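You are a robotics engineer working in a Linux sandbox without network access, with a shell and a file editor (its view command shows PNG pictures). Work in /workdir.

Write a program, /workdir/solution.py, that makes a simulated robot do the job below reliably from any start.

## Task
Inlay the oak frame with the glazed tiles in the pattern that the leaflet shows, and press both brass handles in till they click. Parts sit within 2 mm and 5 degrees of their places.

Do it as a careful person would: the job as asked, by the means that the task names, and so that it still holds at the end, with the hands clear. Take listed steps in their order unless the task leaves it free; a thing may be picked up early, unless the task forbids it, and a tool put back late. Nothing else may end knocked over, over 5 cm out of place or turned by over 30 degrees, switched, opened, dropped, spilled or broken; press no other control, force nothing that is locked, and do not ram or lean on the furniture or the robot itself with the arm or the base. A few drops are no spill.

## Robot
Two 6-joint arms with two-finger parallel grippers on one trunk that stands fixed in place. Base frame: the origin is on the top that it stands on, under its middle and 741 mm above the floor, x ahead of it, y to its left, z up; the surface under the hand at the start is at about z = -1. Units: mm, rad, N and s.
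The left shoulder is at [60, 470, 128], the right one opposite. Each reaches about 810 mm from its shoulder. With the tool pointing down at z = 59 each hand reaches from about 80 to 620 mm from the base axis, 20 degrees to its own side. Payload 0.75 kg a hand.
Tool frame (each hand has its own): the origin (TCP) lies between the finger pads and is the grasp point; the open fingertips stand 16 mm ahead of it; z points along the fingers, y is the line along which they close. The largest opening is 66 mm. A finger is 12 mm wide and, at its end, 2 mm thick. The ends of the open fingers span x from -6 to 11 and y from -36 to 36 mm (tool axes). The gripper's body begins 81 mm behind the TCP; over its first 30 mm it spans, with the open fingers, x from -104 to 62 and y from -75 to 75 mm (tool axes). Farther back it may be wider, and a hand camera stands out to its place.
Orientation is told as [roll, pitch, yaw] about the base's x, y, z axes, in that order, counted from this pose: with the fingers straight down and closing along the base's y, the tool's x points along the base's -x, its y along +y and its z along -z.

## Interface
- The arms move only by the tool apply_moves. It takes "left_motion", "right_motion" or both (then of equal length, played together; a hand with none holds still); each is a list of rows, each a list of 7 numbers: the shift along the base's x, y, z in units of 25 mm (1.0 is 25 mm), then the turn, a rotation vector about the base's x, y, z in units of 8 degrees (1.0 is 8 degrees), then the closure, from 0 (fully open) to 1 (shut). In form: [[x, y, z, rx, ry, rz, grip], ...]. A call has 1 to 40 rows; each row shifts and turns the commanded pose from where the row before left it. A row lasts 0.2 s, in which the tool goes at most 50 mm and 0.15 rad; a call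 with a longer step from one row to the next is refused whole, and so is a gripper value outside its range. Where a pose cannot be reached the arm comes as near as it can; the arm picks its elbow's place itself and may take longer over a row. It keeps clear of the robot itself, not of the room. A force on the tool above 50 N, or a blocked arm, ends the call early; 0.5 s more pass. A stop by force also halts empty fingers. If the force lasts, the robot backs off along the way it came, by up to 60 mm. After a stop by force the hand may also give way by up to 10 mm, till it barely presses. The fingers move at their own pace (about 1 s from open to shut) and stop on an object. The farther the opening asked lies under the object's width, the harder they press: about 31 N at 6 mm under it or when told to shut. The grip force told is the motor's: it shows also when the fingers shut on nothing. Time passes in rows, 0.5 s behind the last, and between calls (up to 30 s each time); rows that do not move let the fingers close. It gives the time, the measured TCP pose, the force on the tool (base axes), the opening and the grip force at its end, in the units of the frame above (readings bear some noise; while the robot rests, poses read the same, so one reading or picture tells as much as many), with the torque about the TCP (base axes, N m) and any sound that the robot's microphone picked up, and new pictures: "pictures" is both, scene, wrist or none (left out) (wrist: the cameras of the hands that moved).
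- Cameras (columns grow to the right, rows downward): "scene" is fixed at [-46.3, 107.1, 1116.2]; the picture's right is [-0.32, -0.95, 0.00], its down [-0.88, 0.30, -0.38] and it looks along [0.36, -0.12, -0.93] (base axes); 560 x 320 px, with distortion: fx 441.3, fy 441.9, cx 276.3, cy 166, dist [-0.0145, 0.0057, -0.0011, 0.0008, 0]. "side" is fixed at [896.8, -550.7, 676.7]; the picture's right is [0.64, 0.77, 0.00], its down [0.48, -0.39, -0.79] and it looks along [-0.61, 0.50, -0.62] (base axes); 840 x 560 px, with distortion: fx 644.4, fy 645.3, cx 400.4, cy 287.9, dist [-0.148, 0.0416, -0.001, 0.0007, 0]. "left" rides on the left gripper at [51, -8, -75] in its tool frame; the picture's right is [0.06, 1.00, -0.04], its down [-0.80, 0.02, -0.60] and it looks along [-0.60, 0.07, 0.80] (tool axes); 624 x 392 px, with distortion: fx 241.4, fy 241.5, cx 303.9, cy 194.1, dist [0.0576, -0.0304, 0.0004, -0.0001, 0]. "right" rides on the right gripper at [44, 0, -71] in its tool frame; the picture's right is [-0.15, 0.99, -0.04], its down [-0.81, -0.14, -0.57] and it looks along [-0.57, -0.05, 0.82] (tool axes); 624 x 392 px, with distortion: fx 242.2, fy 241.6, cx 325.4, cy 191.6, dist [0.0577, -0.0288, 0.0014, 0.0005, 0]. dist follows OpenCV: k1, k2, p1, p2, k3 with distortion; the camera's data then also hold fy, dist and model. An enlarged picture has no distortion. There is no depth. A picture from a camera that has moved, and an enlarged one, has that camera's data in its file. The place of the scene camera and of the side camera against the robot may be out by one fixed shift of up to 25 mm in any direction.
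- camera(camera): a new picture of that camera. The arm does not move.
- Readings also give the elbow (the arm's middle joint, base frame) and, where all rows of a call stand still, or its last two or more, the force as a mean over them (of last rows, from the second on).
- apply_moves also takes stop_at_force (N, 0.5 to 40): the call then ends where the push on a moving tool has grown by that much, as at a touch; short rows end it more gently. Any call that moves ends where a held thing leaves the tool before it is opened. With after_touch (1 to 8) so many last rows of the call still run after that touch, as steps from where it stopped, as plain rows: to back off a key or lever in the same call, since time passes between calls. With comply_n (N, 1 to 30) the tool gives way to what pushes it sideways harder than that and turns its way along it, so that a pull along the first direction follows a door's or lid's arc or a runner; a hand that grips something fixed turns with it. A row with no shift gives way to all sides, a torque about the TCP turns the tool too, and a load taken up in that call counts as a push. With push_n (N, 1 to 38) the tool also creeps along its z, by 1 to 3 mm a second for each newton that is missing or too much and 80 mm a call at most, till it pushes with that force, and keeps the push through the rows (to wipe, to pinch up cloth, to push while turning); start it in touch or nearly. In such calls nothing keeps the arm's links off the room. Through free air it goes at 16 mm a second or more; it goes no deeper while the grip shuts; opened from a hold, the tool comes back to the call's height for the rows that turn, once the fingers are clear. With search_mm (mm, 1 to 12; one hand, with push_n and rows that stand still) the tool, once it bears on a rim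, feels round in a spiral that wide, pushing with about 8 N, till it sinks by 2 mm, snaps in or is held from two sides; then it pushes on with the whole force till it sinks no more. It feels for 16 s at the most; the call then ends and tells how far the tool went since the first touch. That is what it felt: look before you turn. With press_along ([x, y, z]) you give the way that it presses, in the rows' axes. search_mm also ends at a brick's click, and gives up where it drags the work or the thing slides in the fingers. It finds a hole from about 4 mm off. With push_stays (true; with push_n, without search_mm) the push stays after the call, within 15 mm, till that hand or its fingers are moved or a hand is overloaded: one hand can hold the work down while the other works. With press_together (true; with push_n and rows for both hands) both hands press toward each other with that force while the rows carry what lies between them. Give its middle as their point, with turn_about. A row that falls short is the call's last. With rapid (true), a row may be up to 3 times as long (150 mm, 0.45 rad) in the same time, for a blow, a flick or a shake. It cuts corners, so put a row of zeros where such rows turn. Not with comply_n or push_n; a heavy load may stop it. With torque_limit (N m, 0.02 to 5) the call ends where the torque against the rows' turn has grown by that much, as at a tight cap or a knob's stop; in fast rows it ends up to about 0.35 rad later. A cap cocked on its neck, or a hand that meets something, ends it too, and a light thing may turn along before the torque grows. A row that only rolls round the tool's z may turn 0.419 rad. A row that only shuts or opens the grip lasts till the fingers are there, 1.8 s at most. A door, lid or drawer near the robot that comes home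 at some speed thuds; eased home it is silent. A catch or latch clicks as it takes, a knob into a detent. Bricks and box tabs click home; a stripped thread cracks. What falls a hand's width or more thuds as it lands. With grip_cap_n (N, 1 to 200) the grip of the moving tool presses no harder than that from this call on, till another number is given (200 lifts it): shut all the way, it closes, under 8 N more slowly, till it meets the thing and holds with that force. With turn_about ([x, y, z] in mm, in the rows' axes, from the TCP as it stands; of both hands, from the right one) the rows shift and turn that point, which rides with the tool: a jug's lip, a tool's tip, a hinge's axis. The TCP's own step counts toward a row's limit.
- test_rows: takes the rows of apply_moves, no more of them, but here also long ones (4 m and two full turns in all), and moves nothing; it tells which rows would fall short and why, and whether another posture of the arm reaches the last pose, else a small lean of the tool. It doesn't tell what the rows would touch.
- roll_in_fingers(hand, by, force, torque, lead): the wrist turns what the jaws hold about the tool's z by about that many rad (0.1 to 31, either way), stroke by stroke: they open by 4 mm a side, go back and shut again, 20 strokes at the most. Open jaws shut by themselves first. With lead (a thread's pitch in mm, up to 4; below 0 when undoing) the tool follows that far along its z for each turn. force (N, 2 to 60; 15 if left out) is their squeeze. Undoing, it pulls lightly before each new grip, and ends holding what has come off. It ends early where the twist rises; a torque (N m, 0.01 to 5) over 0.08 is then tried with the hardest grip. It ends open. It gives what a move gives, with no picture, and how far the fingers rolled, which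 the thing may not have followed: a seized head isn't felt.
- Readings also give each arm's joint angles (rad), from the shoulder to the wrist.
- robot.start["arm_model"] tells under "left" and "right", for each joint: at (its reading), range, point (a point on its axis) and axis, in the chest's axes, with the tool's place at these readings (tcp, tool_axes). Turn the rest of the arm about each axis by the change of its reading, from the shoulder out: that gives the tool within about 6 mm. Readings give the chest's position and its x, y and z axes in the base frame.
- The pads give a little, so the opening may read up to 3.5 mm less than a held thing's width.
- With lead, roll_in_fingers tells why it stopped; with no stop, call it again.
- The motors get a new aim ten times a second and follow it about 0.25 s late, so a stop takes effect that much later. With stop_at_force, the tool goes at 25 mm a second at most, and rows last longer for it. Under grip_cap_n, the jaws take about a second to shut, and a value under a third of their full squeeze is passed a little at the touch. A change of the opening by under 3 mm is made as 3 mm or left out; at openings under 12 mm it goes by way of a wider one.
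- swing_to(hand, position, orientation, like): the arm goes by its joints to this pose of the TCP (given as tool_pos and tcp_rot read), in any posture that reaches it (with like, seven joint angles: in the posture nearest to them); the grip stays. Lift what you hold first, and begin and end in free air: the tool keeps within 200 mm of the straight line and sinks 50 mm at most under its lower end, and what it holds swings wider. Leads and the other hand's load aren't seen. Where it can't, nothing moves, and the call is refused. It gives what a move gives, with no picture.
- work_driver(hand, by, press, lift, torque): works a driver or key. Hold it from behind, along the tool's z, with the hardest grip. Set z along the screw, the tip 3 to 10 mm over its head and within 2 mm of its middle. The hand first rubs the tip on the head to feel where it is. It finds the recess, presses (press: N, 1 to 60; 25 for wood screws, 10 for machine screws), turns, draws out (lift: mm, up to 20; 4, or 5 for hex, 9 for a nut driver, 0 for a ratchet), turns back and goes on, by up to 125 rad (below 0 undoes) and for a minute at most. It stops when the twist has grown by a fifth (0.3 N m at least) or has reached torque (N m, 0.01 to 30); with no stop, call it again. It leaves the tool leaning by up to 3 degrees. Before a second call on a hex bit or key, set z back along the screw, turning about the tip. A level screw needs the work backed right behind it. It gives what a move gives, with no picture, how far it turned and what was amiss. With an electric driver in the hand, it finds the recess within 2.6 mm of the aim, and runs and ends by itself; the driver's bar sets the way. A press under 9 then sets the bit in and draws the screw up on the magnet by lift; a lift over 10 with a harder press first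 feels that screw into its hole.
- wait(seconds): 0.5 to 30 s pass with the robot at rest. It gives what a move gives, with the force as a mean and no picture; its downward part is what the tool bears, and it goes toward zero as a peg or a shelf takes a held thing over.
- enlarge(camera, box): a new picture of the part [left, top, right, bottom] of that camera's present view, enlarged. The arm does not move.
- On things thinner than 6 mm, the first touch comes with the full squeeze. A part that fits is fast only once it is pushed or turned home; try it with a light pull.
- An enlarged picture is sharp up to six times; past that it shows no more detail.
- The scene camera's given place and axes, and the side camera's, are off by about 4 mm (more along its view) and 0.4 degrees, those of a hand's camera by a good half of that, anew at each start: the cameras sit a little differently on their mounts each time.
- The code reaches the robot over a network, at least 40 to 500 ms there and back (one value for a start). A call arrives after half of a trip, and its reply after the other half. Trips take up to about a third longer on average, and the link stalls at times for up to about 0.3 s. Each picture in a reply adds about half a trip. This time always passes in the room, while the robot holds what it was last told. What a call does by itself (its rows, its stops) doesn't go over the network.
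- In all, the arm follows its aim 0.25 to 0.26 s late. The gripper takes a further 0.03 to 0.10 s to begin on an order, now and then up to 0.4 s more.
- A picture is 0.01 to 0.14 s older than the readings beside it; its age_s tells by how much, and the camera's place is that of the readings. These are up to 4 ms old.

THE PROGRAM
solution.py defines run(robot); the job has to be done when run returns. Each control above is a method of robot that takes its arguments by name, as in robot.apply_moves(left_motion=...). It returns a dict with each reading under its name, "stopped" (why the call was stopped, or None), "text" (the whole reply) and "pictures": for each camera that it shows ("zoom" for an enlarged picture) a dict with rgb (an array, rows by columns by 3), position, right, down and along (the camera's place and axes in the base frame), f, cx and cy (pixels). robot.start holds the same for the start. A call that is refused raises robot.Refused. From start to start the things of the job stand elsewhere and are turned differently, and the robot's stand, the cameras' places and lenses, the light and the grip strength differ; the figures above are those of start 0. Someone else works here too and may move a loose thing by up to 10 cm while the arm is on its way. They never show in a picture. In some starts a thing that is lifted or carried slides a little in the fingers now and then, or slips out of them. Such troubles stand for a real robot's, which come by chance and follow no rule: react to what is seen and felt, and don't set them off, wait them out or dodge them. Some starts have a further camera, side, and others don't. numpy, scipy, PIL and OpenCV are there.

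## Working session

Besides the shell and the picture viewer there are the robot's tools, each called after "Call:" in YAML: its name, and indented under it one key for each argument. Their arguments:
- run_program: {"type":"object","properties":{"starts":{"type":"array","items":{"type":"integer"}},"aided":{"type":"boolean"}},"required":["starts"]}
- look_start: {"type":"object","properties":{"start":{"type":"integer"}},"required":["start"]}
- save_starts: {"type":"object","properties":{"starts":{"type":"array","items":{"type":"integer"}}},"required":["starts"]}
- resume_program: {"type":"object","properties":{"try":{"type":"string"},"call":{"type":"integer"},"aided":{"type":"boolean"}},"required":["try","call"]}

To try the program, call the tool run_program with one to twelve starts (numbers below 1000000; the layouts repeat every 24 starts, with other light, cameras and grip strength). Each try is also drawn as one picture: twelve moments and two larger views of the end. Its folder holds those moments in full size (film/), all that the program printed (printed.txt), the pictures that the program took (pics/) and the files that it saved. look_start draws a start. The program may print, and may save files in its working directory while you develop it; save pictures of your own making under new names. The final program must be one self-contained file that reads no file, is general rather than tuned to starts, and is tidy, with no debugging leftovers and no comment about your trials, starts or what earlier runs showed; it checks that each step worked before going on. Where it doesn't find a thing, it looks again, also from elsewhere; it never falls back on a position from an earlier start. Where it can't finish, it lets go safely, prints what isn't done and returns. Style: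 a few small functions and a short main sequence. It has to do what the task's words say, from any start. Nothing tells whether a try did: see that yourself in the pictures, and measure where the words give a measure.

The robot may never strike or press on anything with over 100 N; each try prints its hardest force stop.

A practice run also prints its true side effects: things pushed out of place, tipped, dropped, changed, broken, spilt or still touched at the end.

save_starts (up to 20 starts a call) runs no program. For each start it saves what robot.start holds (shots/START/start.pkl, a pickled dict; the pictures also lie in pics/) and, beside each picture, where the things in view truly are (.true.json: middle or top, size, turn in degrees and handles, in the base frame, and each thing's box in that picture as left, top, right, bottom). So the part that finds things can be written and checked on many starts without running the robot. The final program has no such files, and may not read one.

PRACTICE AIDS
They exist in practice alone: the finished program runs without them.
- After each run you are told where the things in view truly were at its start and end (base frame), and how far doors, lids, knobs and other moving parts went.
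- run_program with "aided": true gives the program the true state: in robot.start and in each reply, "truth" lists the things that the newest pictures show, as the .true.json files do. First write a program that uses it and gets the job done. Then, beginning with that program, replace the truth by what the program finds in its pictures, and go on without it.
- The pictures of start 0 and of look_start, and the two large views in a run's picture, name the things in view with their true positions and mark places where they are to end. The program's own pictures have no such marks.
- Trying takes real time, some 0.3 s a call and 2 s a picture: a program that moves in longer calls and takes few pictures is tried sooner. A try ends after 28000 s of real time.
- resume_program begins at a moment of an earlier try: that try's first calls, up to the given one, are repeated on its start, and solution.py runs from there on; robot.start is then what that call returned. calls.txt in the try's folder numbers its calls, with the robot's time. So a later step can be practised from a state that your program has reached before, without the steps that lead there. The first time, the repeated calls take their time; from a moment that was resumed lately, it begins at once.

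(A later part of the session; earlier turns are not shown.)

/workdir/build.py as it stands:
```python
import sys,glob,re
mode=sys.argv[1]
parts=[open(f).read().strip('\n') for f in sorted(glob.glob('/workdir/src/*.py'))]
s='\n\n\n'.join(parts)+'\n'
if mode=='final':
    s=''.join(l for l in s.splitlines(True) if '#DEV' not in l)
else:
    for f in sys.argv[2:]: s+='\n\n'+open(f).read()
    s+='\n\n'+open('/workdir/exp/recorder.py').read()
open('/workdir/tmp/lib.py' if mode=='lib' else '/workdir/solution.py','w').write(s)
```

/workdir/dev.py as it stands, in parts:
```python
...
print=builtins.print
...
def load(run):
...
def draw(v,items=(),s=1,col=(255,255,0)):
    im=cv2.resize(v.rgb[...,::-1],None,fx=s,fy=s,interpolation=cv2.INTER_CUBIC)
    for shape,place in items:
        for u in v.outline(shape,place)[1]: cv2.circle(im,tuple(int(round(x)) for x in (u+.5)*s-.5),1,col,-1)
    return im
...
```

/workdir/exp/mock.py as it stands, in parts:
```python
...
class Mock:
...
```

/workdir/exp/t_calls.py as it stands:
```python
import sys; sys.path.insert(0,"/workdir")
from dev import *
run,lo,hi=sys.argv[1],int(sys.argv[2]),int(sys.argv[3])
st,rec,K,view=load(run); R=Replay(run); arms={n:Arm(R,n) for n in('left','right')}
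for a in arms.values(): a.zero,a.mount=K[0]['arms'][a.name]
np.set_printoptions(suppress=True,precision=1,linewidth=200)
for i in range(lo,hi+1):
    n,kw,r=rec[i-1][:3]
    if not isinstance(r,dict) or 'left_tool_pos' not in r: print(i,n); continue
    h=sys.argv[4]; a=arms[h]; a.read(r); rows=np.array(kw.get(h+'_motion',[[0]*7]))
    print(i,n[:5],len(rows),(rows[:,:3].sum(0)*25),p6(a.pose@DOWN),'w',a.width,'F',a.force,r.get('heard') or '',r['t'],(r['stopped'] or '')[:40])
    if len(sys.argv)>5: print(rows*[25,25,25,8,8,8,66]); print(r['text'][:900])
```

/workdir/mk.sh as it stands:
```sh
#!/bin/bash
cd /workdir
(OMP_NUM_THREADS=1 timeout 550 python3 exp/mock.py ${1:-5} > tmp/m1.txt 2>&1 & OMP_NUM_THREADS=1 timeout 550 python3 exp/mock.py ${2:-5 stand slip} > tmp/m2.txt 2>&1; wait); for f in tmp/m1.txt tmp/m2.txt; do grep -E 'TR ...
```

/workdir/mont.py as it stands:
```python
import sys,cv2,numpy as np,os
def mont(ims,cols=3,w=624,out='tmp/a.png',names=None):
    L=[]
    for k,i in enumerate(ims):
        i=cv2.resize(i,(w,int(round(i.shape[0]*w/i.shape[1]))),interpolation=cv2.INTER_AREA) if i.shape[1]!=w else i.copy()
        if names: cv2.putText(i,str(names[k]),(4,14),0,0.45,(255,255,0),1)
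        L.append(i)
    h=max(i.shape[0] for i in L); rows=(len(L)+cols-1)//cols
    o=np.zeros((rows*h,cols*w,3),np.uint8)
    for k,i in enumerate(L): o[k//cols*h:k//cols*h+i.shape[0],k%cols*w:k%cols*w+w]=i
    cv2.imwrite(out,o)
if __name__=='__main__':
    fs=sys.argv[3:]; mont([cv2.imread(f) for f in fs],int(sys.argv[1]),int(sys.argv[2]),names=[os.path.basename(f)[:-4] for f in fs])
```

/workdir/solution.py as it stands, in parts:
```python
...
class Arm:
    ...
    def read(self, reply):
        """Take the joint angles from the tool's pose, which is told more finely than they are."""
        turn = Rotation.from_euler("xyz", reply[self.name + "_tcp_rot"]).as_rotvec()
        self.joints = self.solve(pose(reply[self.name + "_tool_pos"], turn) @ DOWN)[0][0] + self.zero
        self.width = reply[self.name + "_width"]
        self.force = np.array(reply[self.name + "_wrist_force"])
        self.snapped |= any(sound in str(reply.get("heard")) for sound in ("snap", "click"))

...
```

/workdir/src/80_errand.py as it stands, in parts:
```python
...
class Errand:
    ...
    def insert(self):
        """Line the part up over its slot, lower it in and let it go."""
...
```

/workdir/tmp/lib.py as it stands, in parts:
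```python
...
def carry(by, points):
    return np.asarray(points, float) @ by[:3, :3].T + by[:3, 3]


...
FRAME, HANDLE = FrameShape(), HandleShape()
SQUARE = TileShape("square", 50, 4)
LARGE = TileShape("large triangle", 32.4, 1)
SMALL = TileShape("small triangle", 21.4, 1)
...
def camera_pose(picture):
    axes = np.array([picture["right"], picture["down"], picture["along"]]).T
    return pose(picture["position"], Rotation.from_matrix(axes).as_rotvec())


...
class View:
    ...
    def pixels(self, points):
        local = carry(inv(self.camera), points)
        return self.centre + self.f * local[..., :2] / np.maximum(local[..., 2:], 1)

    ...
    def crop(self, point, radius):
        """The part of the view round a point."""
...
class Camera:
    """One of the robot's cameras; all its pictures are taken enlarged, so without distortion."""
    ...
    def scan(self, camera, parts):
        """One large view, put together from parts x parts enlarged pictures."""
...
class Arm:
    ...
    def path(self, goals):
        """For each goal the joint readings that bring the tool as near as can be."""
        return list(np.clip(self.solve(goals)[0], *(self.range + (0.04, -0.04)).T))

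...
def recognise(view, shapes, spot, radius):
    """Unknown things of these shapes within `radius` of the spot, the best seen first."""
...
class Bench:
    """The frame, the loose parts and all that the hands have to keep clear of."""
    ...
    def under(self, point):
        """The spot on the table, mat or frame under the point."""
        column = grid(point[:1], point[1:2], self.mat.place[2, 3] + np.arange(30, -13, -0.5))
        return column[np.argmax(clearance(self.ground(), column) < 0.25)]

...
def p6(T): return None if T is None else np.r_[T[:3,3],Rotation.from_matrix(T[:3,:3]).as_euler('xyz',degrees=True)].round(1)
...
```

```bash
cd /workdir && ./mk.sh '5 stand' '5 slip' 2>&1 | tail -12; python3 build.py dev; grep -ln "easel" exp/*.py
```

```text
seated 0 undone 0
TROUBLE the small triangle was lost from sight ['insert', 'align', 'measure', 'track']
seated 8 undone 0
cpu 139.17442393302917 calls 173
exp/t_why.py
```

```bash
cd /workdir && cat mk.sh; tail -12 tmp/m1* 2>/dev/null | cut -c1-200; ls -t tmp | head -5; grep -n "stand" exp/mock.py
```

```text
#!/bin/bash
cd /workdir
(OMP_NUM_THREADS=1 timeout 550 python3 exp/mock.py ${1:-5} > tmp/m1.txt 2>&1 & OMP_NUM_THREADS=1 timeout 550 python3 exp/mock.py ${2:-5 stand slip} > tmp/m2.txt 2>&1; wait); for f in tmp/m1.txt tmp/m2.txt; do grep -E 'TROUBLE|slid' $f | cut -c1-110 | head -8; echo seated $(grep -c SEAT $f) undone $(grep 'Not done' $f | tr ',' '\n' | grep -cE 'small|handle'); tail -4 $f | grep -vE 'CHECK|Not done' | cut -c1-200; done
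mock.jpg
m2.txt
lib.py
m1.txt
e1.py
17:            at=sl.shape.attitudes[0][0] if not('stand' in scen and i in(14,12)) else sl.shape.tipped(90)[2]
```

```bash
cd /workdir && OMP_NUM_THREADS=1 timeout 200 python3 -u exp/mock.py 5 stand 2>&1 | grep -E 'NEXT|plan|TROUBLE|inspect|Error|SEAT' | cut -c1-150 | head -40; sed -n 10,60p exp/mock.py | cut -c1-220
```

```text
        R=Replay('015_start24'); s.start=R.start; s.arms={n:Arm(R,n) for n in('left','right')}; s.scen=scen
        s.pics={n:a.camera.whole for n,a in s.arms.items()}; s.pics['scene']=R.camera()['pictures']['scene']
        s.cmd={n:a.pose for n,a in s.arms.items()}; s.w={n:66. for n in s.arms}; s.held={}; s.t=0; s.n=0
        st,rec,K,view=load(run); s.b=b=Bench(K[0]['frame'],view([k for k in K if k['tag']=='scan'][0]))
        spots=[p for p in grid((220,310,400),(-390,-300,-210,260,345,430))]; s.parts=[]
        for i,sl in enumerate(b.slots):
            xy=spots[(i*7)%18] if i<18 else ((470,-160),(450,225))[i-18]
            at=sl.shape.attitudes[0][0] if not('stand' in scen and i in(14,12)) else sl.shape.tipped(90)[2]
            t=Thing(sl.shape,resting(sl.shape,yawed(rng.uniform(0,360))@at,b.under(np.r_[xy,0]))); t.rgb=COL[sl.colour]; s.parts.append(t)
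        for t in b.strips: t.rgb=(170,110,50); s.parts.append(t)
    def reply(s,**k):
        r=dict(stopped=None,t=s.t,text='',pictures={},**k)
        for n,a in s.arms.items():
            r.update({n+'_tool_pos':a.pose[:3,3].round(1).tolist(),n+'_tcp_rot':Rotation.from_matrix((a.pose@DOWN)[:3,:3]).as_euler('xyz').round(3).tolist(),n+'_width':s.w[n],n+'_wrist_force':[0,0,0]})
        return r
    def wait(s,seconds): return s.reply()
    def camera(s,camera): r=s.reply(); r['pictures']={camera:s.pics[camera]}; return r
    def put(s,n,noise=1):
        a=s.arms[n]; aim=a.solve(s.cmd[n])[0][0]+noise*rng.normal(0,.0008,6); a.joints=np.clip(a.joints,aim+a.sag(aim,1),aim+a.sag(aim,-1))
        if n in s.held: s.held[n][0].place=a.pose@s.held[n][1]
    def swing_to(s,hand,position,orientation,like):
        s.cmd[hand]=pose(position,Rotation.from_euler('xyz',orientation).as_rotvec())@DOWN; s.put(hand); return s.reply()
    def drop(s,n):
        t=s.held.pop(n)[0]; sl=s.b.slot_at(t)
        if sl and t.misfit(s.b.place(sl))[0]<2.5: t.place=raised(t.nearest(s.b.place(sl)),2*(t.shape is HANDLE))
        else:
            at=max((yawed(y)@t.shape.attitudes[0][0]@w for y in range(360) for w in t.shape.twins),key=lambda A:np.trace(A[:3,:3].T@t.place[:3,:3]))
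            t.place=resting(t.shape,at,s.b.under(t.middle))
    def apply_moves(s,**kw):
        (key,rows),=kw.items(); n=key[:-7]; a=s.arms[n]; assert 1<=len(rows)<=40; extra={}; s.n+=1
        if 'refuse' in s.scen and s.n%61==0: raise s.Refused('mock')
        for row in rows:
            assert norm(row[:3])*25<=50 and norm(row[3:6])*8*DEG<=.15 and 0<=row[6]<=1,row
            s.cmd[n]=moved(s.cmd[n],np.array(row[:6])*np.repeat([25,8*DEG],3)); s.put(n,row is rows[-1]); s.t+=.2
        want=66*(1-row[6]); tip=carry(a.pose,TIP+grid((-3,0,3),np.arange(-s.w[n]/2,s.w[n]/2,.1),[-1]).reshape(-1,3))
        if n in s.held and (want>s.w[n] or 'slip' in s.scen and s.n%47==0): s.drop(n); tip=tip[:0]
        if n not in s.held:
            hit=[t for t in s.parts if want<s.w[n] and len(tip) and t.distance(tip).min()<0]; s.w[n]=want
            for t in hit[:1]:
                y=carry(inv(a.pose),tip[t.distance(tip)<0])[:,1]
                if np.ptp(y)>want: s.w[n]=np.ptp(y)-1.2; s.held[n]=t,pose((0,TIP[1]-(y.min()+y.max())/2,0))@inv(a.pose)@t.place
        for t in s.parts:
            if t.shape is HANDLE and s.b.slot_at(t) and want==36 and carry(inv(t.place)@a.pose,TIP)[2]<29 and t.distance(a.pose[:3,3])<20: extra=dict(heard='snap')
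        r=s.reply(**extra)
        if 'stop' in s.scen and s.n%53==0: r['stopped']='mock stop'
        return r
    def enlarge(s,camera,box):
        w=s.pics[camera]; H,W=w['rgb'].shape[:2]; assert 0<=box[0]<box[2]<=W and 0<=box[1]<box[3]<=H,box; k=W/(box[2]-box[0])
        cam=camera_pose(w) if camera=='scene' else s.arms[camera].pose@s.arms[camera].mount; eye=cam[:3,3]
        p=dict(f=w['f']*k,cx=(w['cx']-box[0])*k,cy=(w['cy']-box[1])*k); im=np.full((3*H,3*W,3),(130,85,35),np.uint8)
        def poly(P,c):
```

```bash
cd /workdir && sed -n 1,9p exp/mock.py | cut -c1-200; sed -n 61,100p exp/mock.py | cut -c1-220; OMP_NUM_THREADS=1 timeout -s INT 60 python3 -u exp/mock.py 5 stand 2>&1 | tail -20 | cut -c1-160
```

```text
"""Kinematic mock robot with a flat-shaded renderer: catches crashes and logic slips offline. usage: mock.py FIRST [scenario]"""
import sys; sys.path.insert(0,"/workdir")
from dev import *
import dev
rng=np.random.default_rng(1)
COL=dict(red=(190,40,30),yellow=(240,170,40),teal=(40,120,100),white=(240,230,215),brass=(200,150,40))
class Mock:
    class Refused(Exception): pass
    def __init__(s,run='012_start24',first=0,scen=''):
            L=carry(inv(cam),P)
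            if L[:,2].min()<5:
                A,B=L[L[:,2]>=5],L[L[:,2]<5]; L=np.array([*A]+[u+(v-u)*(u[2]-5)/(u[2]-v[2]) for u in A for v in B])
            if len(L)>2: cv2.fillConvexPoly(im,cv2.convexHull((((L[:,:2]/L[:,2:]*p['f']+(p['cx'],p['cy']))*3-.5)*16).clip(-1e7,1e7).round().astype(np.int32)),tuple(map(float,c)),8,4)
        def prism(t,c):
            poly(t.corners[1::2],c)
            for a_,b_,o in t.shape.sides:
                if (carry(inv(t.place),eye)-a_)@o>0: poly(carry(t.place,[q+z*Z for q in(a_,b_) for z in(t.shape.bottom+2.2*(t.shape.top==13),t.shape.top)]),np.array(c)*(.55+.1*o[0]))
            if carry(inv(t.place),eye)[2]<0: poly(t.corners[::2],(170,90,60))
        b=s.b; prism(b.mat,(140,140,135)); poly(carry(b.furniture[0].place,LEAFLET.corners),(235,225,200)); F=lambda P:carry(b.frame.place,P)
        poly(b.frame.corners,(90,50,25)); poly(F(FRAME.pieces[0][1::2]),(150,90,50))
        for rib,out in FRAME.ribs: poly(F([e[:3]+6*g*e[3:]+u*out+h*Z for e,g in((rib[0],-1),(rib[-1],1)) for u,h in RIB]),(95,50,20))
        for piece in FRAME.pieces[1:]: poly(F(piece[1::2]),(170,105,60))
        for x,y in rectangle(HOLE): poly(F(ring((x,y,RIM),3.35)[:,:3]),(40,20,10))
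        for t in sorted(s.parts,key=lambda t:-norm(t.middle-eye)+20*t.middle[2]):
            if t.shape is not HANDLE: prism(t,t.rgb); continue
            ball=unit(grid(*[(-1,-.4,0,.4,1)]*3))
            for q,r_ in zip(HANDLE.spine,HANDLE.radii): poly(carry(t.place,np.vstack([q[:3]+g*q[3:]+r_*ball for g in(-1,1)])),t.rgb)
            for x in(-35,35): poly(carry(t.place,np.vstack([ring((x,0,z),6.9)[:,:3] for z in(0,2.5)])),np.array(t.rgb)*.7)
        p['rgb']=cv2.resize(im,(W,H),interpolation=cv2.INTER_AREA); cv2.imwrite('/workdir/tmp/mock.jpg',p['rgb'][...,::-1])
        r=s.reply(); r['pictures']={'zoom':p}; return r
if __name__=='__main__':
    dev.FIRST=int(sys.argv[1]); dev.keep=lambda *a,**k: KEEP.__setitem__(slice(None),[{}]); REC.append((0,0,{})); dev.MAXT=12
    m=Mock(scen=' '.join(sys.argv[2:])); t=time.time(); dev._run(m); print('cpu',time.time()-t,'calls',m.n)
frame [318.5  39.3  20.7   0.    0.   88.4]
  renew 1.0 [ 0. -0. -0. -0.  0.  0.]
Traceback (most recent call last):
  File "/workdir/exp/mock.py", line 84, in <module>
    m=Mock(scen=' '.join(sys.argv[2:])); t=time.time(); dev._run(m); print('cpu',time.time()-t,'calls',m.n)
                                                        ~~~~~~~~^^^
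  File "<string>", line 1756, in run
  File "<string>", line 1743, in do_steps
  File "<string>", line 1703, in persist
  File "<string>", line 1339, in take_stock
  File "<string>", line 1137, in survey
  File "<string>", line 987, in recognise
  File "<string>", line 469, in fit
  File "<string>", line 429, in edge_offsets
  File "<string>", line 424, in slopes
  File "<string>", line 318, in toned
KeyboardInterrupt
```

```bash
cd /workdir && (OMP_NUM_THREADS=1 timeout -s INT 1500 python3 -u exp/mock.py 5 stand > tmp/m1.txt 2>&1 &) ; cat > exp/t_leaf.py <<'E'
import sys; sys.path.insert(0,"/workdir")
from dev import *
import re
seen={}; ims=[];names=[]
for d in sorted(glob.glob('/workdir/runs/02*'))[::-1]:
    run=os.path.basename(d); n=int(run.split('start')[1])%24
    if n in seen or not os.path.exists(d+'/rec.pkl'): continue
    try:
        st,rec,K,view=load(run); v=view([k for k in K if k['tag']=='scan'][0]); b=Bench(K[0]['frame'],v)
    except Exception as e: print(run,e); continue
    seen[n]=run
    P=np.array([[(x,y,0) for x in np.arange(210,-210,-1.5)] for y in np.arange(300,0,-1.5)],float)
    px=v.pixels(carry(b.easel.place,P)).astype(np.float32)
    ims.append(cv2.remap(v.rgb,px,None,1)); names.append('%d'%n)
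print(sorted(seen))
mont(ims,6,280,names=names)
E
OMP_NUM_THREADS=1 timeout 560 python3 exp/t_leaf.py
```

```text
[0, 1, 2, 3, 4, 5, 6, 7, 8, 9, 10, 11, 12, 13, 14, 15, 16, 17, 18, 19, 20, 21, 22, 23]
```

View /workdir/tmp/a.png

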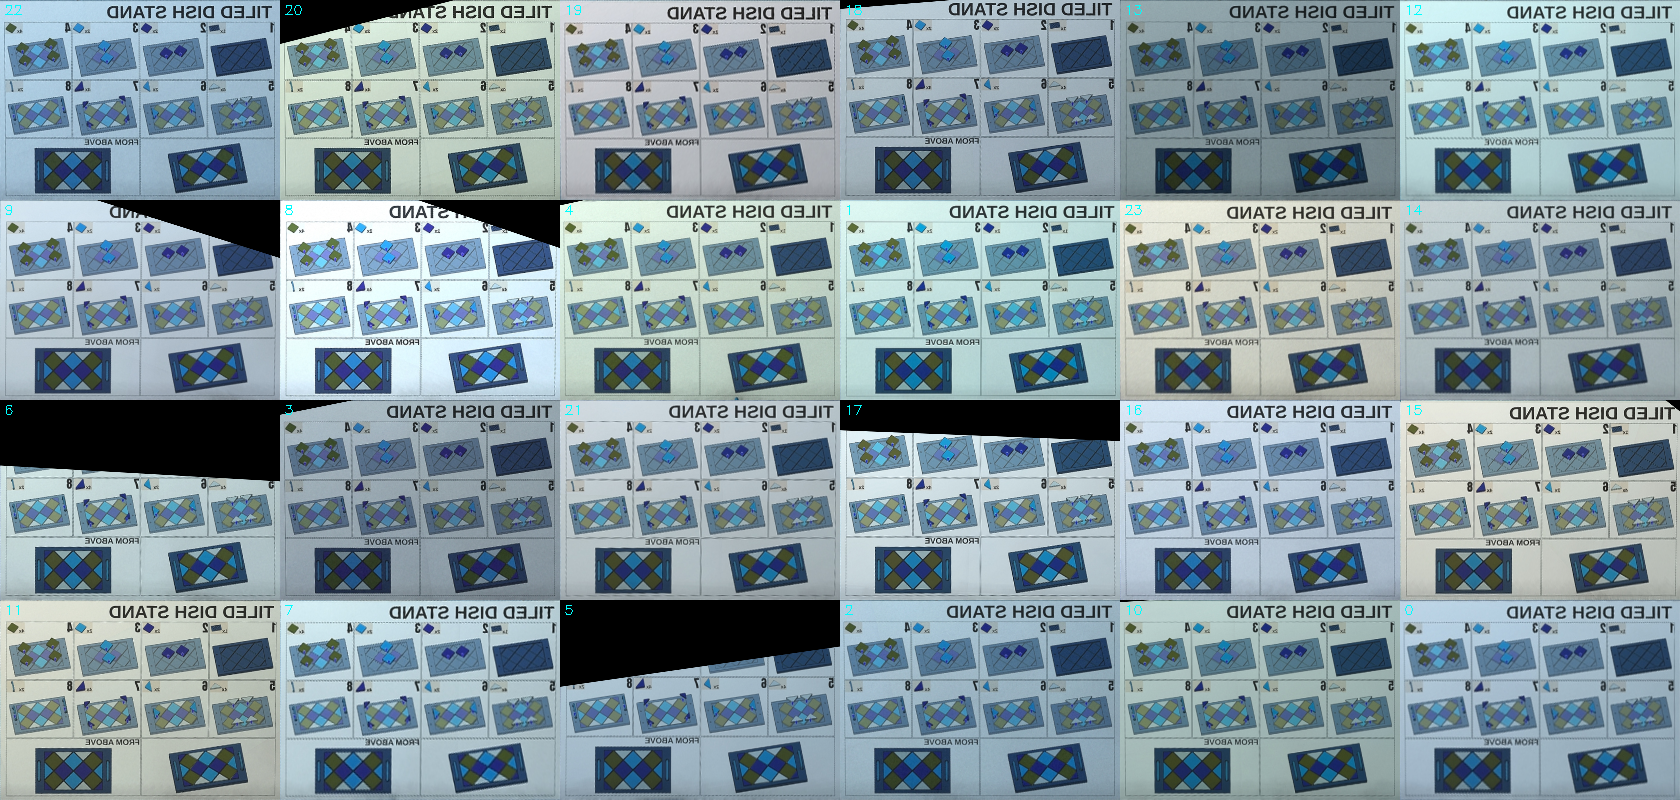

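```bash
cd /workdir && sleep 500; grep -E 'NEXT|plan|TROUBLE|Error|SEAT|missing|cpu' tmp/m1.txt | cut -c1-140 | head -30
```

```text
  missing ['small triangle', 'large triangle']
  missing ['small triangle', 'large triangle']
  missing ['small triangle', 'large triangle']
  missing ['small triangle', 'large triangle']
  missing ['small triangle', 'large triangle']
  missing ['small triangle', 'large triangle']
```

```bash
cd /workdir && pkill -f mock.py; cat > tmp/q.py <<'E'
import sys; sys.path.insert(0,"/workdir"); sys.path.insert(0,"/workdir/exp")
from mock import *
m=Mock(scen='stand'); cam=Camera(m,'scene'); v=cam.scan(camera_pose(cam.whole),4); ims=[]
for i in (12,14):
    t=m.parts[i]; print(t.shape.name,p6(t.place)); spot=m.b.under(t.middle)
    th=recognise(v.crop(spot,110),(SQUARE,LARGE,SMALL,HANDLE),spot,40)
    for q in th[:5]: print('  ',q.shape.name,p6(q.place),round(q.score,2),q.colour)
    c=v.crop(spot,60); ims+=[draw(c,[],3),draw(c,[(t.shape,t.place)],3)]
mont(ims,4,300)
E
OMP_NUM_THREADS=1 python3 tmp/q.py
```

```text
large triangle [ 394.3 -393.1   27.5   90.     0.   118.7]
small triangle [ 303.9 -212.1   22.    90.     0.   109.2]
   small triangle [ 303.2 -212.6   25.3   91.5    4.2  106.9] 0.65 red
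   small triangle [ 303.2 -212.6   25.4   91.5    4.1  107. ] 0.65 red
```

View /workdir/tmp/a.png

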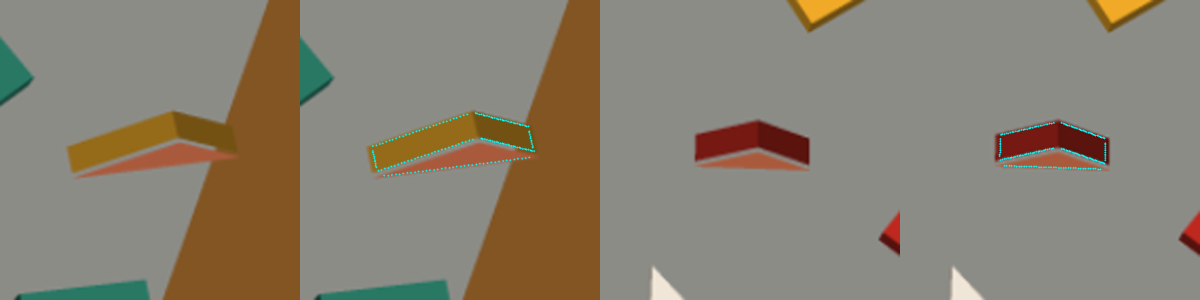

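```bash
cd /workdir; python3 build.py dev; python3 -c "import ast;ast.parse(open('solution.py').read())"; df -h /workdir | tail -1
```

```text
/dev/vda        252G   13G   69G  16% /
```

Call:
run_program:
  starts: [187,180,168,170,171,175,178,179,184,185]

```text
start 187: the program ran to its end; ended at 2536 s after 1616 calls; force stops 0; side effects: none; picture: runs/025_start187/film.png
truly, at the start (base frame, mm): red square tile middle [467.0, -463.0, 5.0], turned 56.0 degrees; red square tile middle [524.0, -256.0, -2.0], turned 87.0 degrees; yellow square tile middle [249.0, -236.0, 10.0], turned -128.0 degrees; yellow square tile middle [328.0, -184.0, 10.0], turned -47.0 degrees; teal square tile middle [373.0, 431.0, 10.0], turned 0.0 degrees; teal square tile middle [252.0, 423.0, 10.0], turned -57.0 degrees; teal square tile middle [215.0, 212.0, 10.0], turned -80.0 degrees; teal square tile middle [399.0, 299.0, 10.0], turned -106.0 degrees; white large triangle tile middle [357.0, 251.0, 10.0], turned 40.0 degrees; white large triangle tile middle [462.0, 445.0, 10.0], turned 180.0 degrees; white large triangle tile middle [72.0, -310.0, -2.0], turned -18.0 degrees; white large triangle tile middle [181.0, 360.0, 1.0], turned 14.0 degrees; yellow large triangle tile middle [352.0, -281.0, 10.0], turned -36.0 degrees; yellow large triangle tile middle [391.0, -391.0, 10.0], turned 0.0 degrees; red small triangle tile middle [461.0, -170.0, 10.0], turned -93.0 degrees; red small triangle tile middle [489.0, 380.0, 10.0], turned -143.0 degrees
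truly, at the end (base frame, mm): red square tile middle [311.0, -19.0, 20.0], turned 133.0 degrees; red square tile middle [313.0, 57.0, 20.0], turned 133.0 degrees; yellow square tile middle [274.0, 20.0, 20.0], turned -137.0 degrees; yellow square tile middle [350.0, 18.0, 20.0], turned -47.0 degrees; teal square tile middle [347.0, -58.0, 20.0], turned -48.0 degrees; teal square tile middle [353.0, 94.0, 20.0], turned -47.0 degrees; teal square tile middle [277.0, 96.0, 20.0], turned -47.0 degrees; teal square tile middle [272.0, -55.0, 20.0], turned -137.0 degrees; white large triangle tile middle [252.0, -17.0, 20.0], turned -92.0 degrees; white large triangle tile middle [255.0, 60.0, 20.0], turned -92.0 degrees; white large triangle tile middle [369.0, -21.0, 20.0], turned 88.0 degrees; white large triangle tile middle [371.0, 55.0, 20.0], turned 88.0 degrees; yellow large triangle tile middle [308.0, -77.0, 20.0], turned -1.0 degrees; yellow large triangle tile middle [316.0, 115.0, 20.0], turned 178.0 degrees; red small triangle tile middle [249.0, -75.0, 20.0], turned -2.0 degrees; red small triangle tile middle [374.0, 113.0, 20.0], turned 178.0 degrees

start 180: the program ran to its end; ended at 1890 s after 1473 calls; force stops 0; side effects: none; picture: runs/025_start180/film.png
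truly, at the start (base frame, mm): red square tile middle [305.0, -312.0, 11.0], turned 3.0 degrees; red square tile middle [322.0, -425.0, 7.0], turned 97.0 degrees; yellow square tile middle [351.0, -168.0, 11.0], turned 27.0 degrees; yellow square tile middle [383.0, -371.0, 11.0], turned -102.0 degrees; teal square tile middle [289.0, 422.0, 11.0], turned 133.0 degrees; teal square tile middle [225.0, 359.0, 11.0], turned -4.0 degrees; teal square tile middle [481.0, 501.0, 9.0], turned 49.0 degrees; teal square tile middle [368.0, 406.0, 11.0], turned 13.0 degrees; white large triangle tile middle [483.0, -268.0, 11.0], turned 116.0 degrees; white large triangle tile middle [465.0, -394.0, 11.0], turned -83.0 degrees; white large triangle tile middle [131.0, -309.0, -1.0], turned -121.0 degrees; white large triangle tile middle [137.0, 281.0, -1.0], turned -166.0 degrees; yellow large triangle tile middle [465.0, 420.0, 11.0], turned 14.0 degrees; yellow large triangle tile middle [345.0, 240.0, 11.0], turned -11.0 degrees; red small triangle tile middle [477.0, -135.0, 11.0], turned 48.0 degrees; red small triangle tile middle [314.0, 507.0, 8.0], turned -177.0 degrees
truly, at the end (base frame, mm): red square tile middle [299.0, 80.0, 21.0], turned 44.0 degrees; red square tile middle [299.0, 5.0, 21.0], turned 135.0 degrees; yellow square tile middle [261.0, 42.0, 21.0], turned 45.0 degrees; yellow square tile middle [337.0, 41.0, 21.0], turned -45.0 degrees; teal square tile middle [337.0, -34.0, 21.0], turned 135.0 degrees; teal square tile middle [261.0, 118.0, 21.0], turned -45.0 degrees; teal square tile middle [337.0, 118.0, 21.0], turned -46.0 degrees; teal square tile middle [261.0, -35.0, 21.0], turned -45.0 degrees; white large triangle tile middle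 [358.0, 80.0, 21.0], turned 90.0 degrees; white large triangle tile middle [241.0, 4.0, 21.0], turned -89.0 degrees; white large triangle tile middle [357.0, 4.0, 21.0], turned 91.0 degrees; white large triangle tile middle [241.0, 80.0, 21.0], turned -89.0 degrees; yellow large triangle tile middle [298.0, -54.0, 21.0], turned 0.0 degrees; yellow large triangle tile middle [299.0, 138.0, 21.0], turned 180.0 degrees; red small triangle tile middle [358.0, -55.0, 21.0], turned 90.0 degrees; red small triangle tile middle [358.0, 138.0, 21.0], turned -180.0 degrees

start 168: the program ran to its end; ended at 1339 s after 1186 calls; force stops 0; side effects: none; picture: runs/025_start168/film.png
truly, at the start (base frame, mm): red square tile middle [490.0, -364.0, 17.0], turned -142.0 degrees; red square tile middle [261.0, 276.0, 17.0], turned -76.0 degrees; yellow square tile middle [521.0, 435.0, 17.0], turned -16.0 degrees; yellow square tile middle [275.0, 429.0, 17.0], turned 138.0 degrees; teal square tile middle [218.0, -390.0, 17.0], turned 144.0 degrees; teal square tile middle [353.0, -154.0, 17.0], turned 78.0 degrees; teal square tile middle [324.0, -320.0, 17.0], turned 164.0 degrees; teal square tile middle [376.0, 334.0, 17.0], turned -32.0 degrees; white large triangle tile middle [339.0, -253.0, 17.0], turned 167.0 degrees; white large triangle tile middle [350.0, 485.0, 17.0], turned -16.0 degrees; white large triangle tile middle [340.0, 271.0, 17.0], turned 165.0 degrees; white large triangle tile middle [199.0, 410.0, 5.0], turned 93.0 degrees; yellow large triangle tile middle [422.0, -449.0, 8.0], turned 124.0 degrees; yellow large triangle tile middle [342.0, -380.0, 17.0], turned -44.0 degrees; red small triangle tile middle [418.0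, -148.0, 17.0], turned 117.0 degrees; red small triangle tile middle [478.0, 390.0, 17.0], turned 17.0 degrees
truly, at the end (base frame, mm): red square tile middle [315.0, 0.0, 27.0], turned -137.0 degrees; red square tile middle [318.0, 76.0, 27.0], turned -47.0 degrees; yellow square tile middle [278.0, 40.0, 27.0], turned -47.0 degrees; yellow square tile middle [355.0, 37.0, 27.0], turned 134.0 degrees; teal square tile middle [276.0, -36.0, 27.0], turned 133.0 degrees; teal square tile middle [282.0, 115.0, 27.0], turned 43.0 degrees; teal square tile middle [353.0, -39.0, 27.0], turned -137.0 degrees; teal square tile middle [358.0, 112.0, 27.0], turned -47.0 degrees; white large triangle tile middle [257.0, 4.0, 27.0], turned -92.0 degrees; white large triangle tile middle [261.0, 79.0, 27.0], turned -92.0 degrees; white large triangle tile middle [373.0, -2.0, 27.0], turned 88.0 degrees; white large triangle tile middle [377.0, 73.0, 27.0], turned 88.0 degrees; yellow large triangle tile middle [313.0, -58.0, 27.0], turned -2.0 degrees; yellow large triangle tile middle [321.0, 135.0, 27.0], turned 178.0 degrees; red small triangle tile middle [372.0, -60.0, 27.0], turned 88.0 degrees; red small triangle tile middle [254.0, -56.0, 27.0], turned -2.0 degrees

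start 170: the program ran to its end; ended at 1616 s after 1356 calls; force stops 0; side effects: none; picture: runs/025_start170/film.png
truly, at the start (base frame, mm): red square tile middle [380.0, -309.0, 17.0], turned 10.0 degrees; red square tile middle [363.0, -392.0, 17.0], turned -56.0 degrees; yellow square tile middle [394.0, 474.0, 17.0], turned 80.0 degrees; yellow square tile middle [298.0, -153.0, 17.0], turned 67.0 degrees; teal square tile middle [242.0, -330.0, 17.0], turned -63.0 degrees; teal square tile middle [167.0, 289.0, 12.0], turned -120.0 degrees; teal square tile middle [262.0, 233.0, 17.0], turned -88.0 degrees; teal square tile middle [340.0, 346.0, 17.0], turned -13.0 degrees; white large triangle tile middle [513.0, -245.0, 5.0], turned 144.0 degrees; white large triangle tile middle [316.0, 252.0, 17.0], turned -83.0 degrees; white large triangle tile middle [121.0, -227.0, 5.0], turned -65.0 degrees; white large triangle tile middle [484.0, 338.0, 17.0], turned 9.0 degrees; yellow large triangle tile middle [471.0, -373.0, 17.0], turned -142.0 degrees; yellow large triangle tile middle [225.0, 443.0, 17.0], turned -28.0 degrees; red small triangle tile middle [425.0, -188.0, 17.0], turned 80.0 degrees; red small triangle tile middle [487.0, 405.0, 17.0], turned 46.0 degrees
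truly, at the end (base frame, mm): red square tile middle [303.0, 2.0, 27.0], turned 45.0 degrees; red square tile middle [301.0, 77.0, 27.0], turned -45.0 degrees; yellow square tile middle [265.0, 39.0, 27.0], turned 45.0 degrees; yellow square tile middle [340.0, 39.0, 27.0], turned 45.0 degrees; teal square tile middle [341.0, -36.0, 27.0], turned -45.0 degrees; teal square tile middle [264.0, 114.0, 27.0], turned -45.0 degrees; teal square tile middle [340.0, 116.0, 27.0], turned -135.0 degrees; teal square tile middle [265.0, -37.0, 27.0], turned -44.0 degrees; white large triangle tile middle [361.0, 76.0, 27.0], turned 90.0 degrees; white large triangle tile middle [244.0, 77.0, 27.0], turned -90.0 degrees; white large triangle tile middle [361.0, 3.0, 27.0], turned 90.0 degrees; white large triangle tile middle [244.0, 1.0, 27.0], turned -89.0 degrees; yellow large triangle tile middle [303.0, -56.0, 27.0], turned 0.0 degrees; yellow large triangle tile middle [302.0, 136.0, 27.0], turned 180.0 degrees; red small triangle tile middle [362.0, -57.0, 27.0], turned 90.0 degrees; red small triangle tile middle [244.0, 136.0, 27.0], turned -89.0 degrees

start 171: the program ran to its end; ended at 1241 s after 1164 calls; force stops 0; side effects: none; picture: runs/025_start171/film.png
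truly, at the start (base frame, mm): red square tile middle [302.0, 233.0, 14.0], turned -58.0 degrees; red square tile middle [507.0, -370.0, 14.0], turned 145.0 degrees; yellow square tile middle [372.0, -368.0, 14.0], turned 29.0 degrees; yellow square tile middle [358.0, -268.0, 14.0], turned 145.0 degrees; teal square tile middle [259.0, -414.0, 14.0], turned 20.0 degrees; teal square tile middle [148.0, 274.0, 9.0], turned -50.0 degrees; teal square tile middle [168.0, 144.0, 11.0], turned 115.0 degrees; teal square tile middle [350.0, 329.0, 14.0], turned -32.0 degrees; white large triangle tile middle [399.0, -459.0, 14.0], turned -84.0 degrees; white large triangle tile middle [382.0, 135.0, 14.0], turned -86.0 degrees; white large triangle tile middle [246.0, -500.0, 14.0], turned 162.0 degrees; white large triangle tile middle [217.0, 198.0, 14.0], turned 52.0 degrees; yellow large triangle tile middle [491.0, -455.0, 14.0], turned -25.0 degrees; yellow large triangle tile middle [438.0, 253.0, 14.0], turned 106.0 degrees; red small triangle tile middle [452.0, -203.0, 14.0], turned 81.0 degrees; red small triangle tile middle [449.0, 346.0, 14.0], turned 2.0 degrees
truly, at the end (base frame, mm): red square tile middle [299.0, -29.0, 24.0], turned -42.0 degrees; red square tile middle [303.0, -104.0, 24.0], turned 138.0 degrees; yellow square tile middle [263.0, -68.0, 24.0], turned 48.0 degrees; yellow square tile middle [338.0, -64.0, 24.0], turned 137.0 degrees; teal square tile middle [267.0, -144.0, 24.0], turned 49.0 degrees; teal square tile middle [334.0, 12.0, 24.0], turned 49.0 degrees; teal square tile middle [258.0, 8.0, 24.0], turned 138.0 degrees; teal square tile middle [343.0, -139.0, 24.0], turned 138.0 degrees; white large triangle tile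 middle [245.0, -107.0, 24.0], turned -87.0 degrees; white large triangle tile middle [241.0, -31.0, 24.0], turned -87.0 degrees; white large triangle tile middle [361.0, -100.0, 24.0], turned 93.0 degrees; white large triangle tile middle [356.0, -25.0, 24.0], turned 93.0 degrees; yellow large triangle tile middle [306.0, -162.0, 24.0], turned 3.0 degrees; yellow large triangle tile middle [295.0, 31.0, 24.0], turned -177.0 degrees; red small triangle tile middle [247.0, -166.0, 24.0], turned 3.0 degrees; red small triangle tile middle [236.0, 27.0, 24.0], turned -87.0 degrees

start 175: the program ran to its end; ended at 1209 s after 1075 calls; force stops 0; side effects: none; picture: runs/025_start175/film.png
truly, at the start (base frame, mm): red square tile middle [416.0, -416.0, 16.0], turned 34.0 degrees; red square tile middle [426.0, -560.0, 4.0], turned -175.0 degrees; yellow square tile middle [248.0, -381.0, 16.0], turned 33.0 degrees; yellow square tile middle [354.0, 282.0, 16.0], turned 96.0 degrees; teal square tile middle [286.0, 367.0, 16.0], turned -92.0 degrees; teal square tile middle [151.0, 282.0, 12.0], turned -50.0 degrees; teal square tile middle [235.0, 152.0, 16.0], turned -167.0 degrees; teal square tile middle [386.0, -242.0, 16.0], turned 91.0 degrees; white large triangle tile middle [522.0, -331.0, 16.0], turned -143.0 degrees; white large triangle tile middle [474.0, 262.0, 16.0], turned -138.0 degrees; white large triangle tile middle [319.0, -366.0, 16.0], turned -77.0 degrees; white large triangle tile middle [229.0, 237.0, 16.0], turned 79.0 degrees; yellow large triangle tile middle [558.0, -393.0, 4.0], turned 25.0 degrees; yellow large triangle tile middle [491.0, -70.0, 16.0], turned 66.0 degrees; red small triangle tile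 middle [468.0, -248.0, 16.0], turned -165.0 degrees; red small triangle tile middle [455.0, 339.0, 16.0], turned -57.0 degrees
truly, at the end (base frame, mm): red square tile middle [312.0, -96.0, 26.0], turned 50.0 degrees; red square tile middle [305.0, -20.0, 26.0], turned -130.0 degrees; yellow square tile middle [270.0, -61.0, 26.0], turned 50.0 degrees; yellow square tile middle [345.0, -54.0, 26.0], turned 140.0 degrees; teal square tile middle [277.0, -136.0, 26.0], turned 50.0 degrees; teal square tile middle [264.0, 14.0, 26.0], turned -40.0 degrees; teal square tile middle [339.0, 20.0, 26.0], turned -130.0 degrees; teal square tile middle [352.0, -130.0, 26.0], turned 50.0 degrees; white large triangle tile middle [253.0, -101.0, 26.0], turned -84.0 degrees; white large triangle tile middle [247.0, -25.0, 26.0], turned -85.0 degrees; white large triangle tile middle [368.0, -91.0, 26.0], turned 95.0 degrees; white large triangle tile middle [362.0, -15.0, 26.0], turned 95.0 degrees; yellow large triangle tile middle [300.0, 37.0, 26.0], turned -176.0 degrees; yellow large triangle tile middle [316.0, -153.0, 26.0], turned 5.0 degrees; red small triangle tile middle [375.0, -150.0, 26.0], turned 95.0 degrees; red small triangle tile middle [257.0, -158.0, 26.0], turned 5.0 degrees

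start 178: the program ran to its end; ended at 1121 s after 1053 calls; force stops 0; side effects: none; picture: runs/025_start178/film.png
truly, at the start (base frame, mm): red square tile middle [296.0, 256.0, 10.0], turned -82.0 degrees; red square tile middle [541.0, -463.0, 6.0], turned -60.0 degrees; yellow square tile middle [212.0, -360.0, 10.0], turned -127.0 degrees; yellow square tile middle [374.0, -259.0, 10.0], turned 61.0 degrees; teal square tile middle [434.0, 266.0, 10.0], turned 73.0 degrees; teal square tile middle [229.0, 298.0, 10.0], turned 70.0 degrees; teal square tile middle [213.0, 405.0, 10.0], turned 172.0 degrees; teal square tile middle [345.0, -327.0, 10.0], turned 71.0 degrees; white large triangle tile middle [367.0, -549.0, -2.0], turned 136.0 degrees; white large triangle tile middle [371.0, 354.0, 10.0], turned 169.0 degrees; white large triangle tile middle [302.0, 194.0, 10.0], turned 55.0 degrees; white large triangle tile middle [124.0, 307.0, -2.0], turned -16.0 degrees; yellow large triangle tile middle [432.0, -513.0, -2.0], turned 99.0 degrees; yellow large triangle tile middle [241.0, -471.0, 10.0], turned -155.0 degrees; red small triangle tile middle [467.0, -205.0, 10.0], turned -156.0 degrees; red small triangle tile middle [409.0, 427.0, 10.0], turned -12.0 degrees
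truly, at the end (base frame, mm): red square tile middle [290.0, 3.0, 20.0], turned -40.0 degrees; red square tile middle [297.0, -72.0, 20.0], turned -40.0 degrees; yellow square tile middle [256.0, -38.0, 20.0], turned -130.0 degrees; yellow square tile middle [331.0, -32.0, 20.0], turned 50.0 degrees; teal square tile middle [249.0, 37.0, 20.0], turned 50.0 degrees; teal square tile middle [325.0, 44.0, 20.0], turned 141.0 degrees; teal square tile middle [263.0, -113.0, 20.0], turned -40.0 degrees; teal square tile middle [338.0, -107.0, 20.0], turned 50.0 degrees; white large triangle tile middle [355.0, -68.0, 20.0], turned 95.0 degrees; white large triangle tile middle [348.0, 8.0, 20.0], turned 95.0 degrees; white large triangle tile middle [239.0, -77.0, 20.0], turned -85.0 degrees; white large triangle tile middle [233.0, -2.0, 20.0], turned -85.0 degrees; yellow large triangle tile middle [285.0, 61.0, 20.0], turned -176.0 degrees; yellow large triangle tile middle [303.0, -130.0, 20.0], turned 6.0 degrees; red small triangle tile middle [244.0, -137.0, 20.0], turned 5.0 degrees; red small triangle tile middle [226.0, 57.0, 20.0], turned -85.0 degrees

start 179: the program ran to its end; ended at 1879 s after 1386 calls; force stops 0; side effects: none; picture: runs/025_start179/film.png
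truly, at the start (base frame, mm): red square tile middle [386.0, -433.0, 3.0], turned -157.0 degrees; red square tile middle [393.0, -261.0, 15.0], turned -83.0 degrees; yellow square tile middle [281.0, 372.0, 15.0], turned 55.0 degrees; yellow square tile middle [339.0, -150.0, 15.0], turned 112.0 degrees; teal square tile middle [191.0, -270.0, 9.0], turned -19.0 degrees; teal square tile middle [499.0, 391.0, 15.0], turned -143.0 degrees; teal square tile middle [248.0, 301.0, 15.0], turned 78.0 degrees; teal square tile middle [403.0, 367.0, 15.0], turned 167.0 degrees; white large triangle tile middle [490.0, -422.0, 3.0], turned -174.0 degrees; white large triangle tile middle [332.0, 430.0, 15.0], turned -84.0 degrees; white large triangle tile middle [259.0, -371.0, 15.0], turned 54.0 degrees; white large triangle tile middle [198.0, 421.0, 15.0], turned 75.0 degrees; yellow large triangle tile middle [539.0, -285.0, 3.0], turned 139.0 degrees; yellow large triangle tile middle [355.0, 264.0, 15.0], turned -97.0 degrees; red small triangle tile middle [467.0, -118.0, 15.0], turned -139.0 degrees; red small triangle tile middle [466.0, 444.0, 15.0], turned -178.0 degrees
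truly, at the end (base frame, mm): red square tile middle [318.0, 112.0, 25.0], turned 46.0 degrees; red square tile middle [320.0, 35.0, 25.0], turned -44.0 degrees; yellow square tile middle [281.0, 73.0, 25.0], turned 47.0 degrees; yellow square tile middle [357.0, 75.0, 25.0], turned 136.0 degrees; teal square tile middle [283.0, -2.0, 25.0], turned -44.0 degrees; teal square tile middle [358.0, -1.0, 25.0], turned 136.0 degrees; teal square tile middle [355.0, 151.0, 25.0], turned 136.0 degrees; teal square tile middle [279.0, 149.0, 25.0], turned 137.0 degrees; white large triangle tile middle [262.0, 35.0, 25.0], turned -88.0 degrees; white large triangle tile middle [377.0, 113.0, 25.0], turned 91.0 degrees; white large triangle tile middle [379.0, 38.0, 25.0], turned 91.0 degrees; white large triangle tile middle [261.0, 111.0, 25.0], turned -88.0 degrees; yellow large triangle tile middle [321.0, -22.0, 25.0], turned 1.0 degrees; yellow large triangle tile middle [318.0, 170.0, 25.0], turned -179.0 degrees; red small triangle tile middle [262.0, -25.0, 25.0], turned 1.0 degrees; red small triangle tile middle [375.0, 172.0, 25.0], turned -179.0 degrees

start 184: the program ran to its end; ended at 1276 s after 1211 calls; force stops 0; side effects: none; picture: runs/025_start184/film.png
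truly, at the start (base frame, mm): red square tile middle [534.0, -252.0, 4.0], turned -159.0 degrees; red square tile middle [375.0, -277.0, 10.0], turned 84.0 degrees; yellow square tile middle [528.0, 346.0, 10.0], turned 99.0 degrees; yellow square tile middle [293.0, 268.0, 10.0], turned -8.0 degrees; teal square tile middle [117.0, -172.0, -2.0], turned 71.0 degrees; teal square tile middle [215.0, 414.0, 5.0], turned 162.0 degrees; teal square tile middle [372.0, -146.0, 10.0], turned -8.0 degrees; teal square tile middle [454.0, 451.0, 10.0], turned 34.0 degrees; white large triangle tile middle [379.0, -443.0, -2.0], turned 169.0 degrees; white large triangle tile middle [362.0, 268.0, 10.0], turned 152.0 degrees; white large triangle tile middle [358.0, 469.0, 10.0], turned -168.0 degrees; white large triangle tile middle [134.0, 313.0, -2.0], turned 103.0 degrees; yellow large triangle tile middle [498.0, -331.0, 10.0], turned -37.0 degrees; yellow large triangle tile middle [219.0, -267.0, 10.0], turned -55.0 degrees; red small triangle tile middle [447.0, -131.0, 10.0], turned 108.0 degrees; red small triangle tile middle [430.0, 320.0, 10.0], turned -169.0 degrees
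truly, at the end (base frame, mm): red square tile middle [331.0, 99.0, 20.0], turned -138.0 degrees; red square tile middle [328.0, 22.0, 20.0], turned 42.0 degrees; yellow square tile middle [367.0, 58.0, 20.0], turned 132.0 degrees; yellow square tile middle [292.0, 63.0, 20.0], turned -48.0 degrees; teal square tile middle [364.0, -18.0, 20.0], turned 43.0 degrees; teal square tile middle [295.0, 138.0, 20.0], turned 43.0 degrees; teal square tile middle [288.0, -14.0, 20.0], turned 43.0 degrees; teal square tile middle [371.0, 134.0, 20.0], turned 42.0 degrees; white large triangle tile middle [270.0, 25.0, 20.0], turned -92.0 degrees; white large triangle tile middle [389.0, 96.0, 20.0], turned 87.0 degrees; white large triangle tile middle [386.0, 20.0, 20.0], turned 87.0 degrees; white large triangle tile middle [274.0, 101.0, 20.0], turned -93.0 degrees; yellow large triangle tile middle [334.0, 156.0, 20.0], turned 178.0 degrees; yellow large triangle tile middle [326.0, -36.0, 20.0], turned -3.0 degrees; red small triangle tile middle [385.0, -39.0, 20.0], turned 87.0 degrees; red small triangle tile middle [393.0, 155.0, 20.0], turned 178.0 degrees

start 185: the program ran to its end; ended at 1499 s after 1133 calls; force stops 0; side effects: none; picture: runs/025_start185/film.png
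truly, at the start (base frame, mm): red square tile middle [332.0, -416.0, 14.0], turned -9.0 degrees; red square tile middle [417.0, -455.0, 10.0], turned -78.0 degrees; yellow square tile middle [456.0, 420.0, 14.0], turned -169.0 degrees; yellow square tile middle [331.0, -175.0, 14.0], turned 172.0 degrees; teal square tile middle [202.0, -339.0, 14.0], turned -54.0 degrees; teal square tile middle [95.0, 296.0, 2.0], turned 100.0 degrees; teal square tile middle [202.0, 225.0, 11.0], turned 37.0 degrees; teal square tile middle [379.0, 421.0, 14.0], turned -7.0 degrees; white large triangle tile middle [400.0, 276.0, 14.0], turned 27.0 degrees; white large triangle tile middle [295.0, 463.0, 14.0], turned 134.0 degrees; white large triangle tile middle [167.0, -240.0, 9.0], turned 84.0 degrees; white large triangle tile middle [356.0, 191.0, 14.0], turned 179.0 degrees; yellow large triangle tile middle [481.0, -384.0, 10.0], turned 12.0 degrees; yellow large triangle tile middle [295.0, -268.0, 14.0], turned 112.0 degrees; red small triangle tile middle [472.0, -177.0, 14.0], turned -121.0 degrees; red small triangle tile middle [494.0, 247.0, 14.0], turned 169.0 degrees
truly, at the end (base frame, mm): red square tile middle [309.0, 57.0, 24.0], turned 41.0 degrees; red square tile middle [303.0, -20.0, 24.0], turned -49.0 degrees; yellow square tile middle [343.0, 16.0, 24.0], turned -139.0 degrees; yellow square tile middle [269.0, 21.0, 24.0], turned 131.0 degrees; teal square tile middle [338.0, -60.0, 24.0], turned -49.0 degrees; teal square tile middle [351.0, 92.0, 24.0], turned 131.0 degrees; teal square tile middle [274.0, 98.0, 24.0], turned 40.0 degrees; teal square tile middle [262.0, -54.0, 24.0], turned -50.0 degrees; white large triangle tile middle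 [251.0, 62.0, 24.0], turned -94.0 degrees; white large triangle tile middle [245.0, -14.0, 24.0], turned -94.0 degrees; white large triangle tile middle [362.0, -22.0, 24.0], turned 86.0 degrees; white large triangle tile middle [368.0, 53.0, 24.0], turned 86.0 degrees; yellow large triangle tile middle [314.0, 115.0, 24.0], turned 176.0 degrees; yellow large triangle tile middle [299.0, -77.0, 24.0], turned -4.0 degrees; red small triangle tile middle [240.0, -73.0, 24.0], turned -5.0 degrees; red small triangle tile middle [255.0, 120.0, 24.0], turned -95.0 degrees
```

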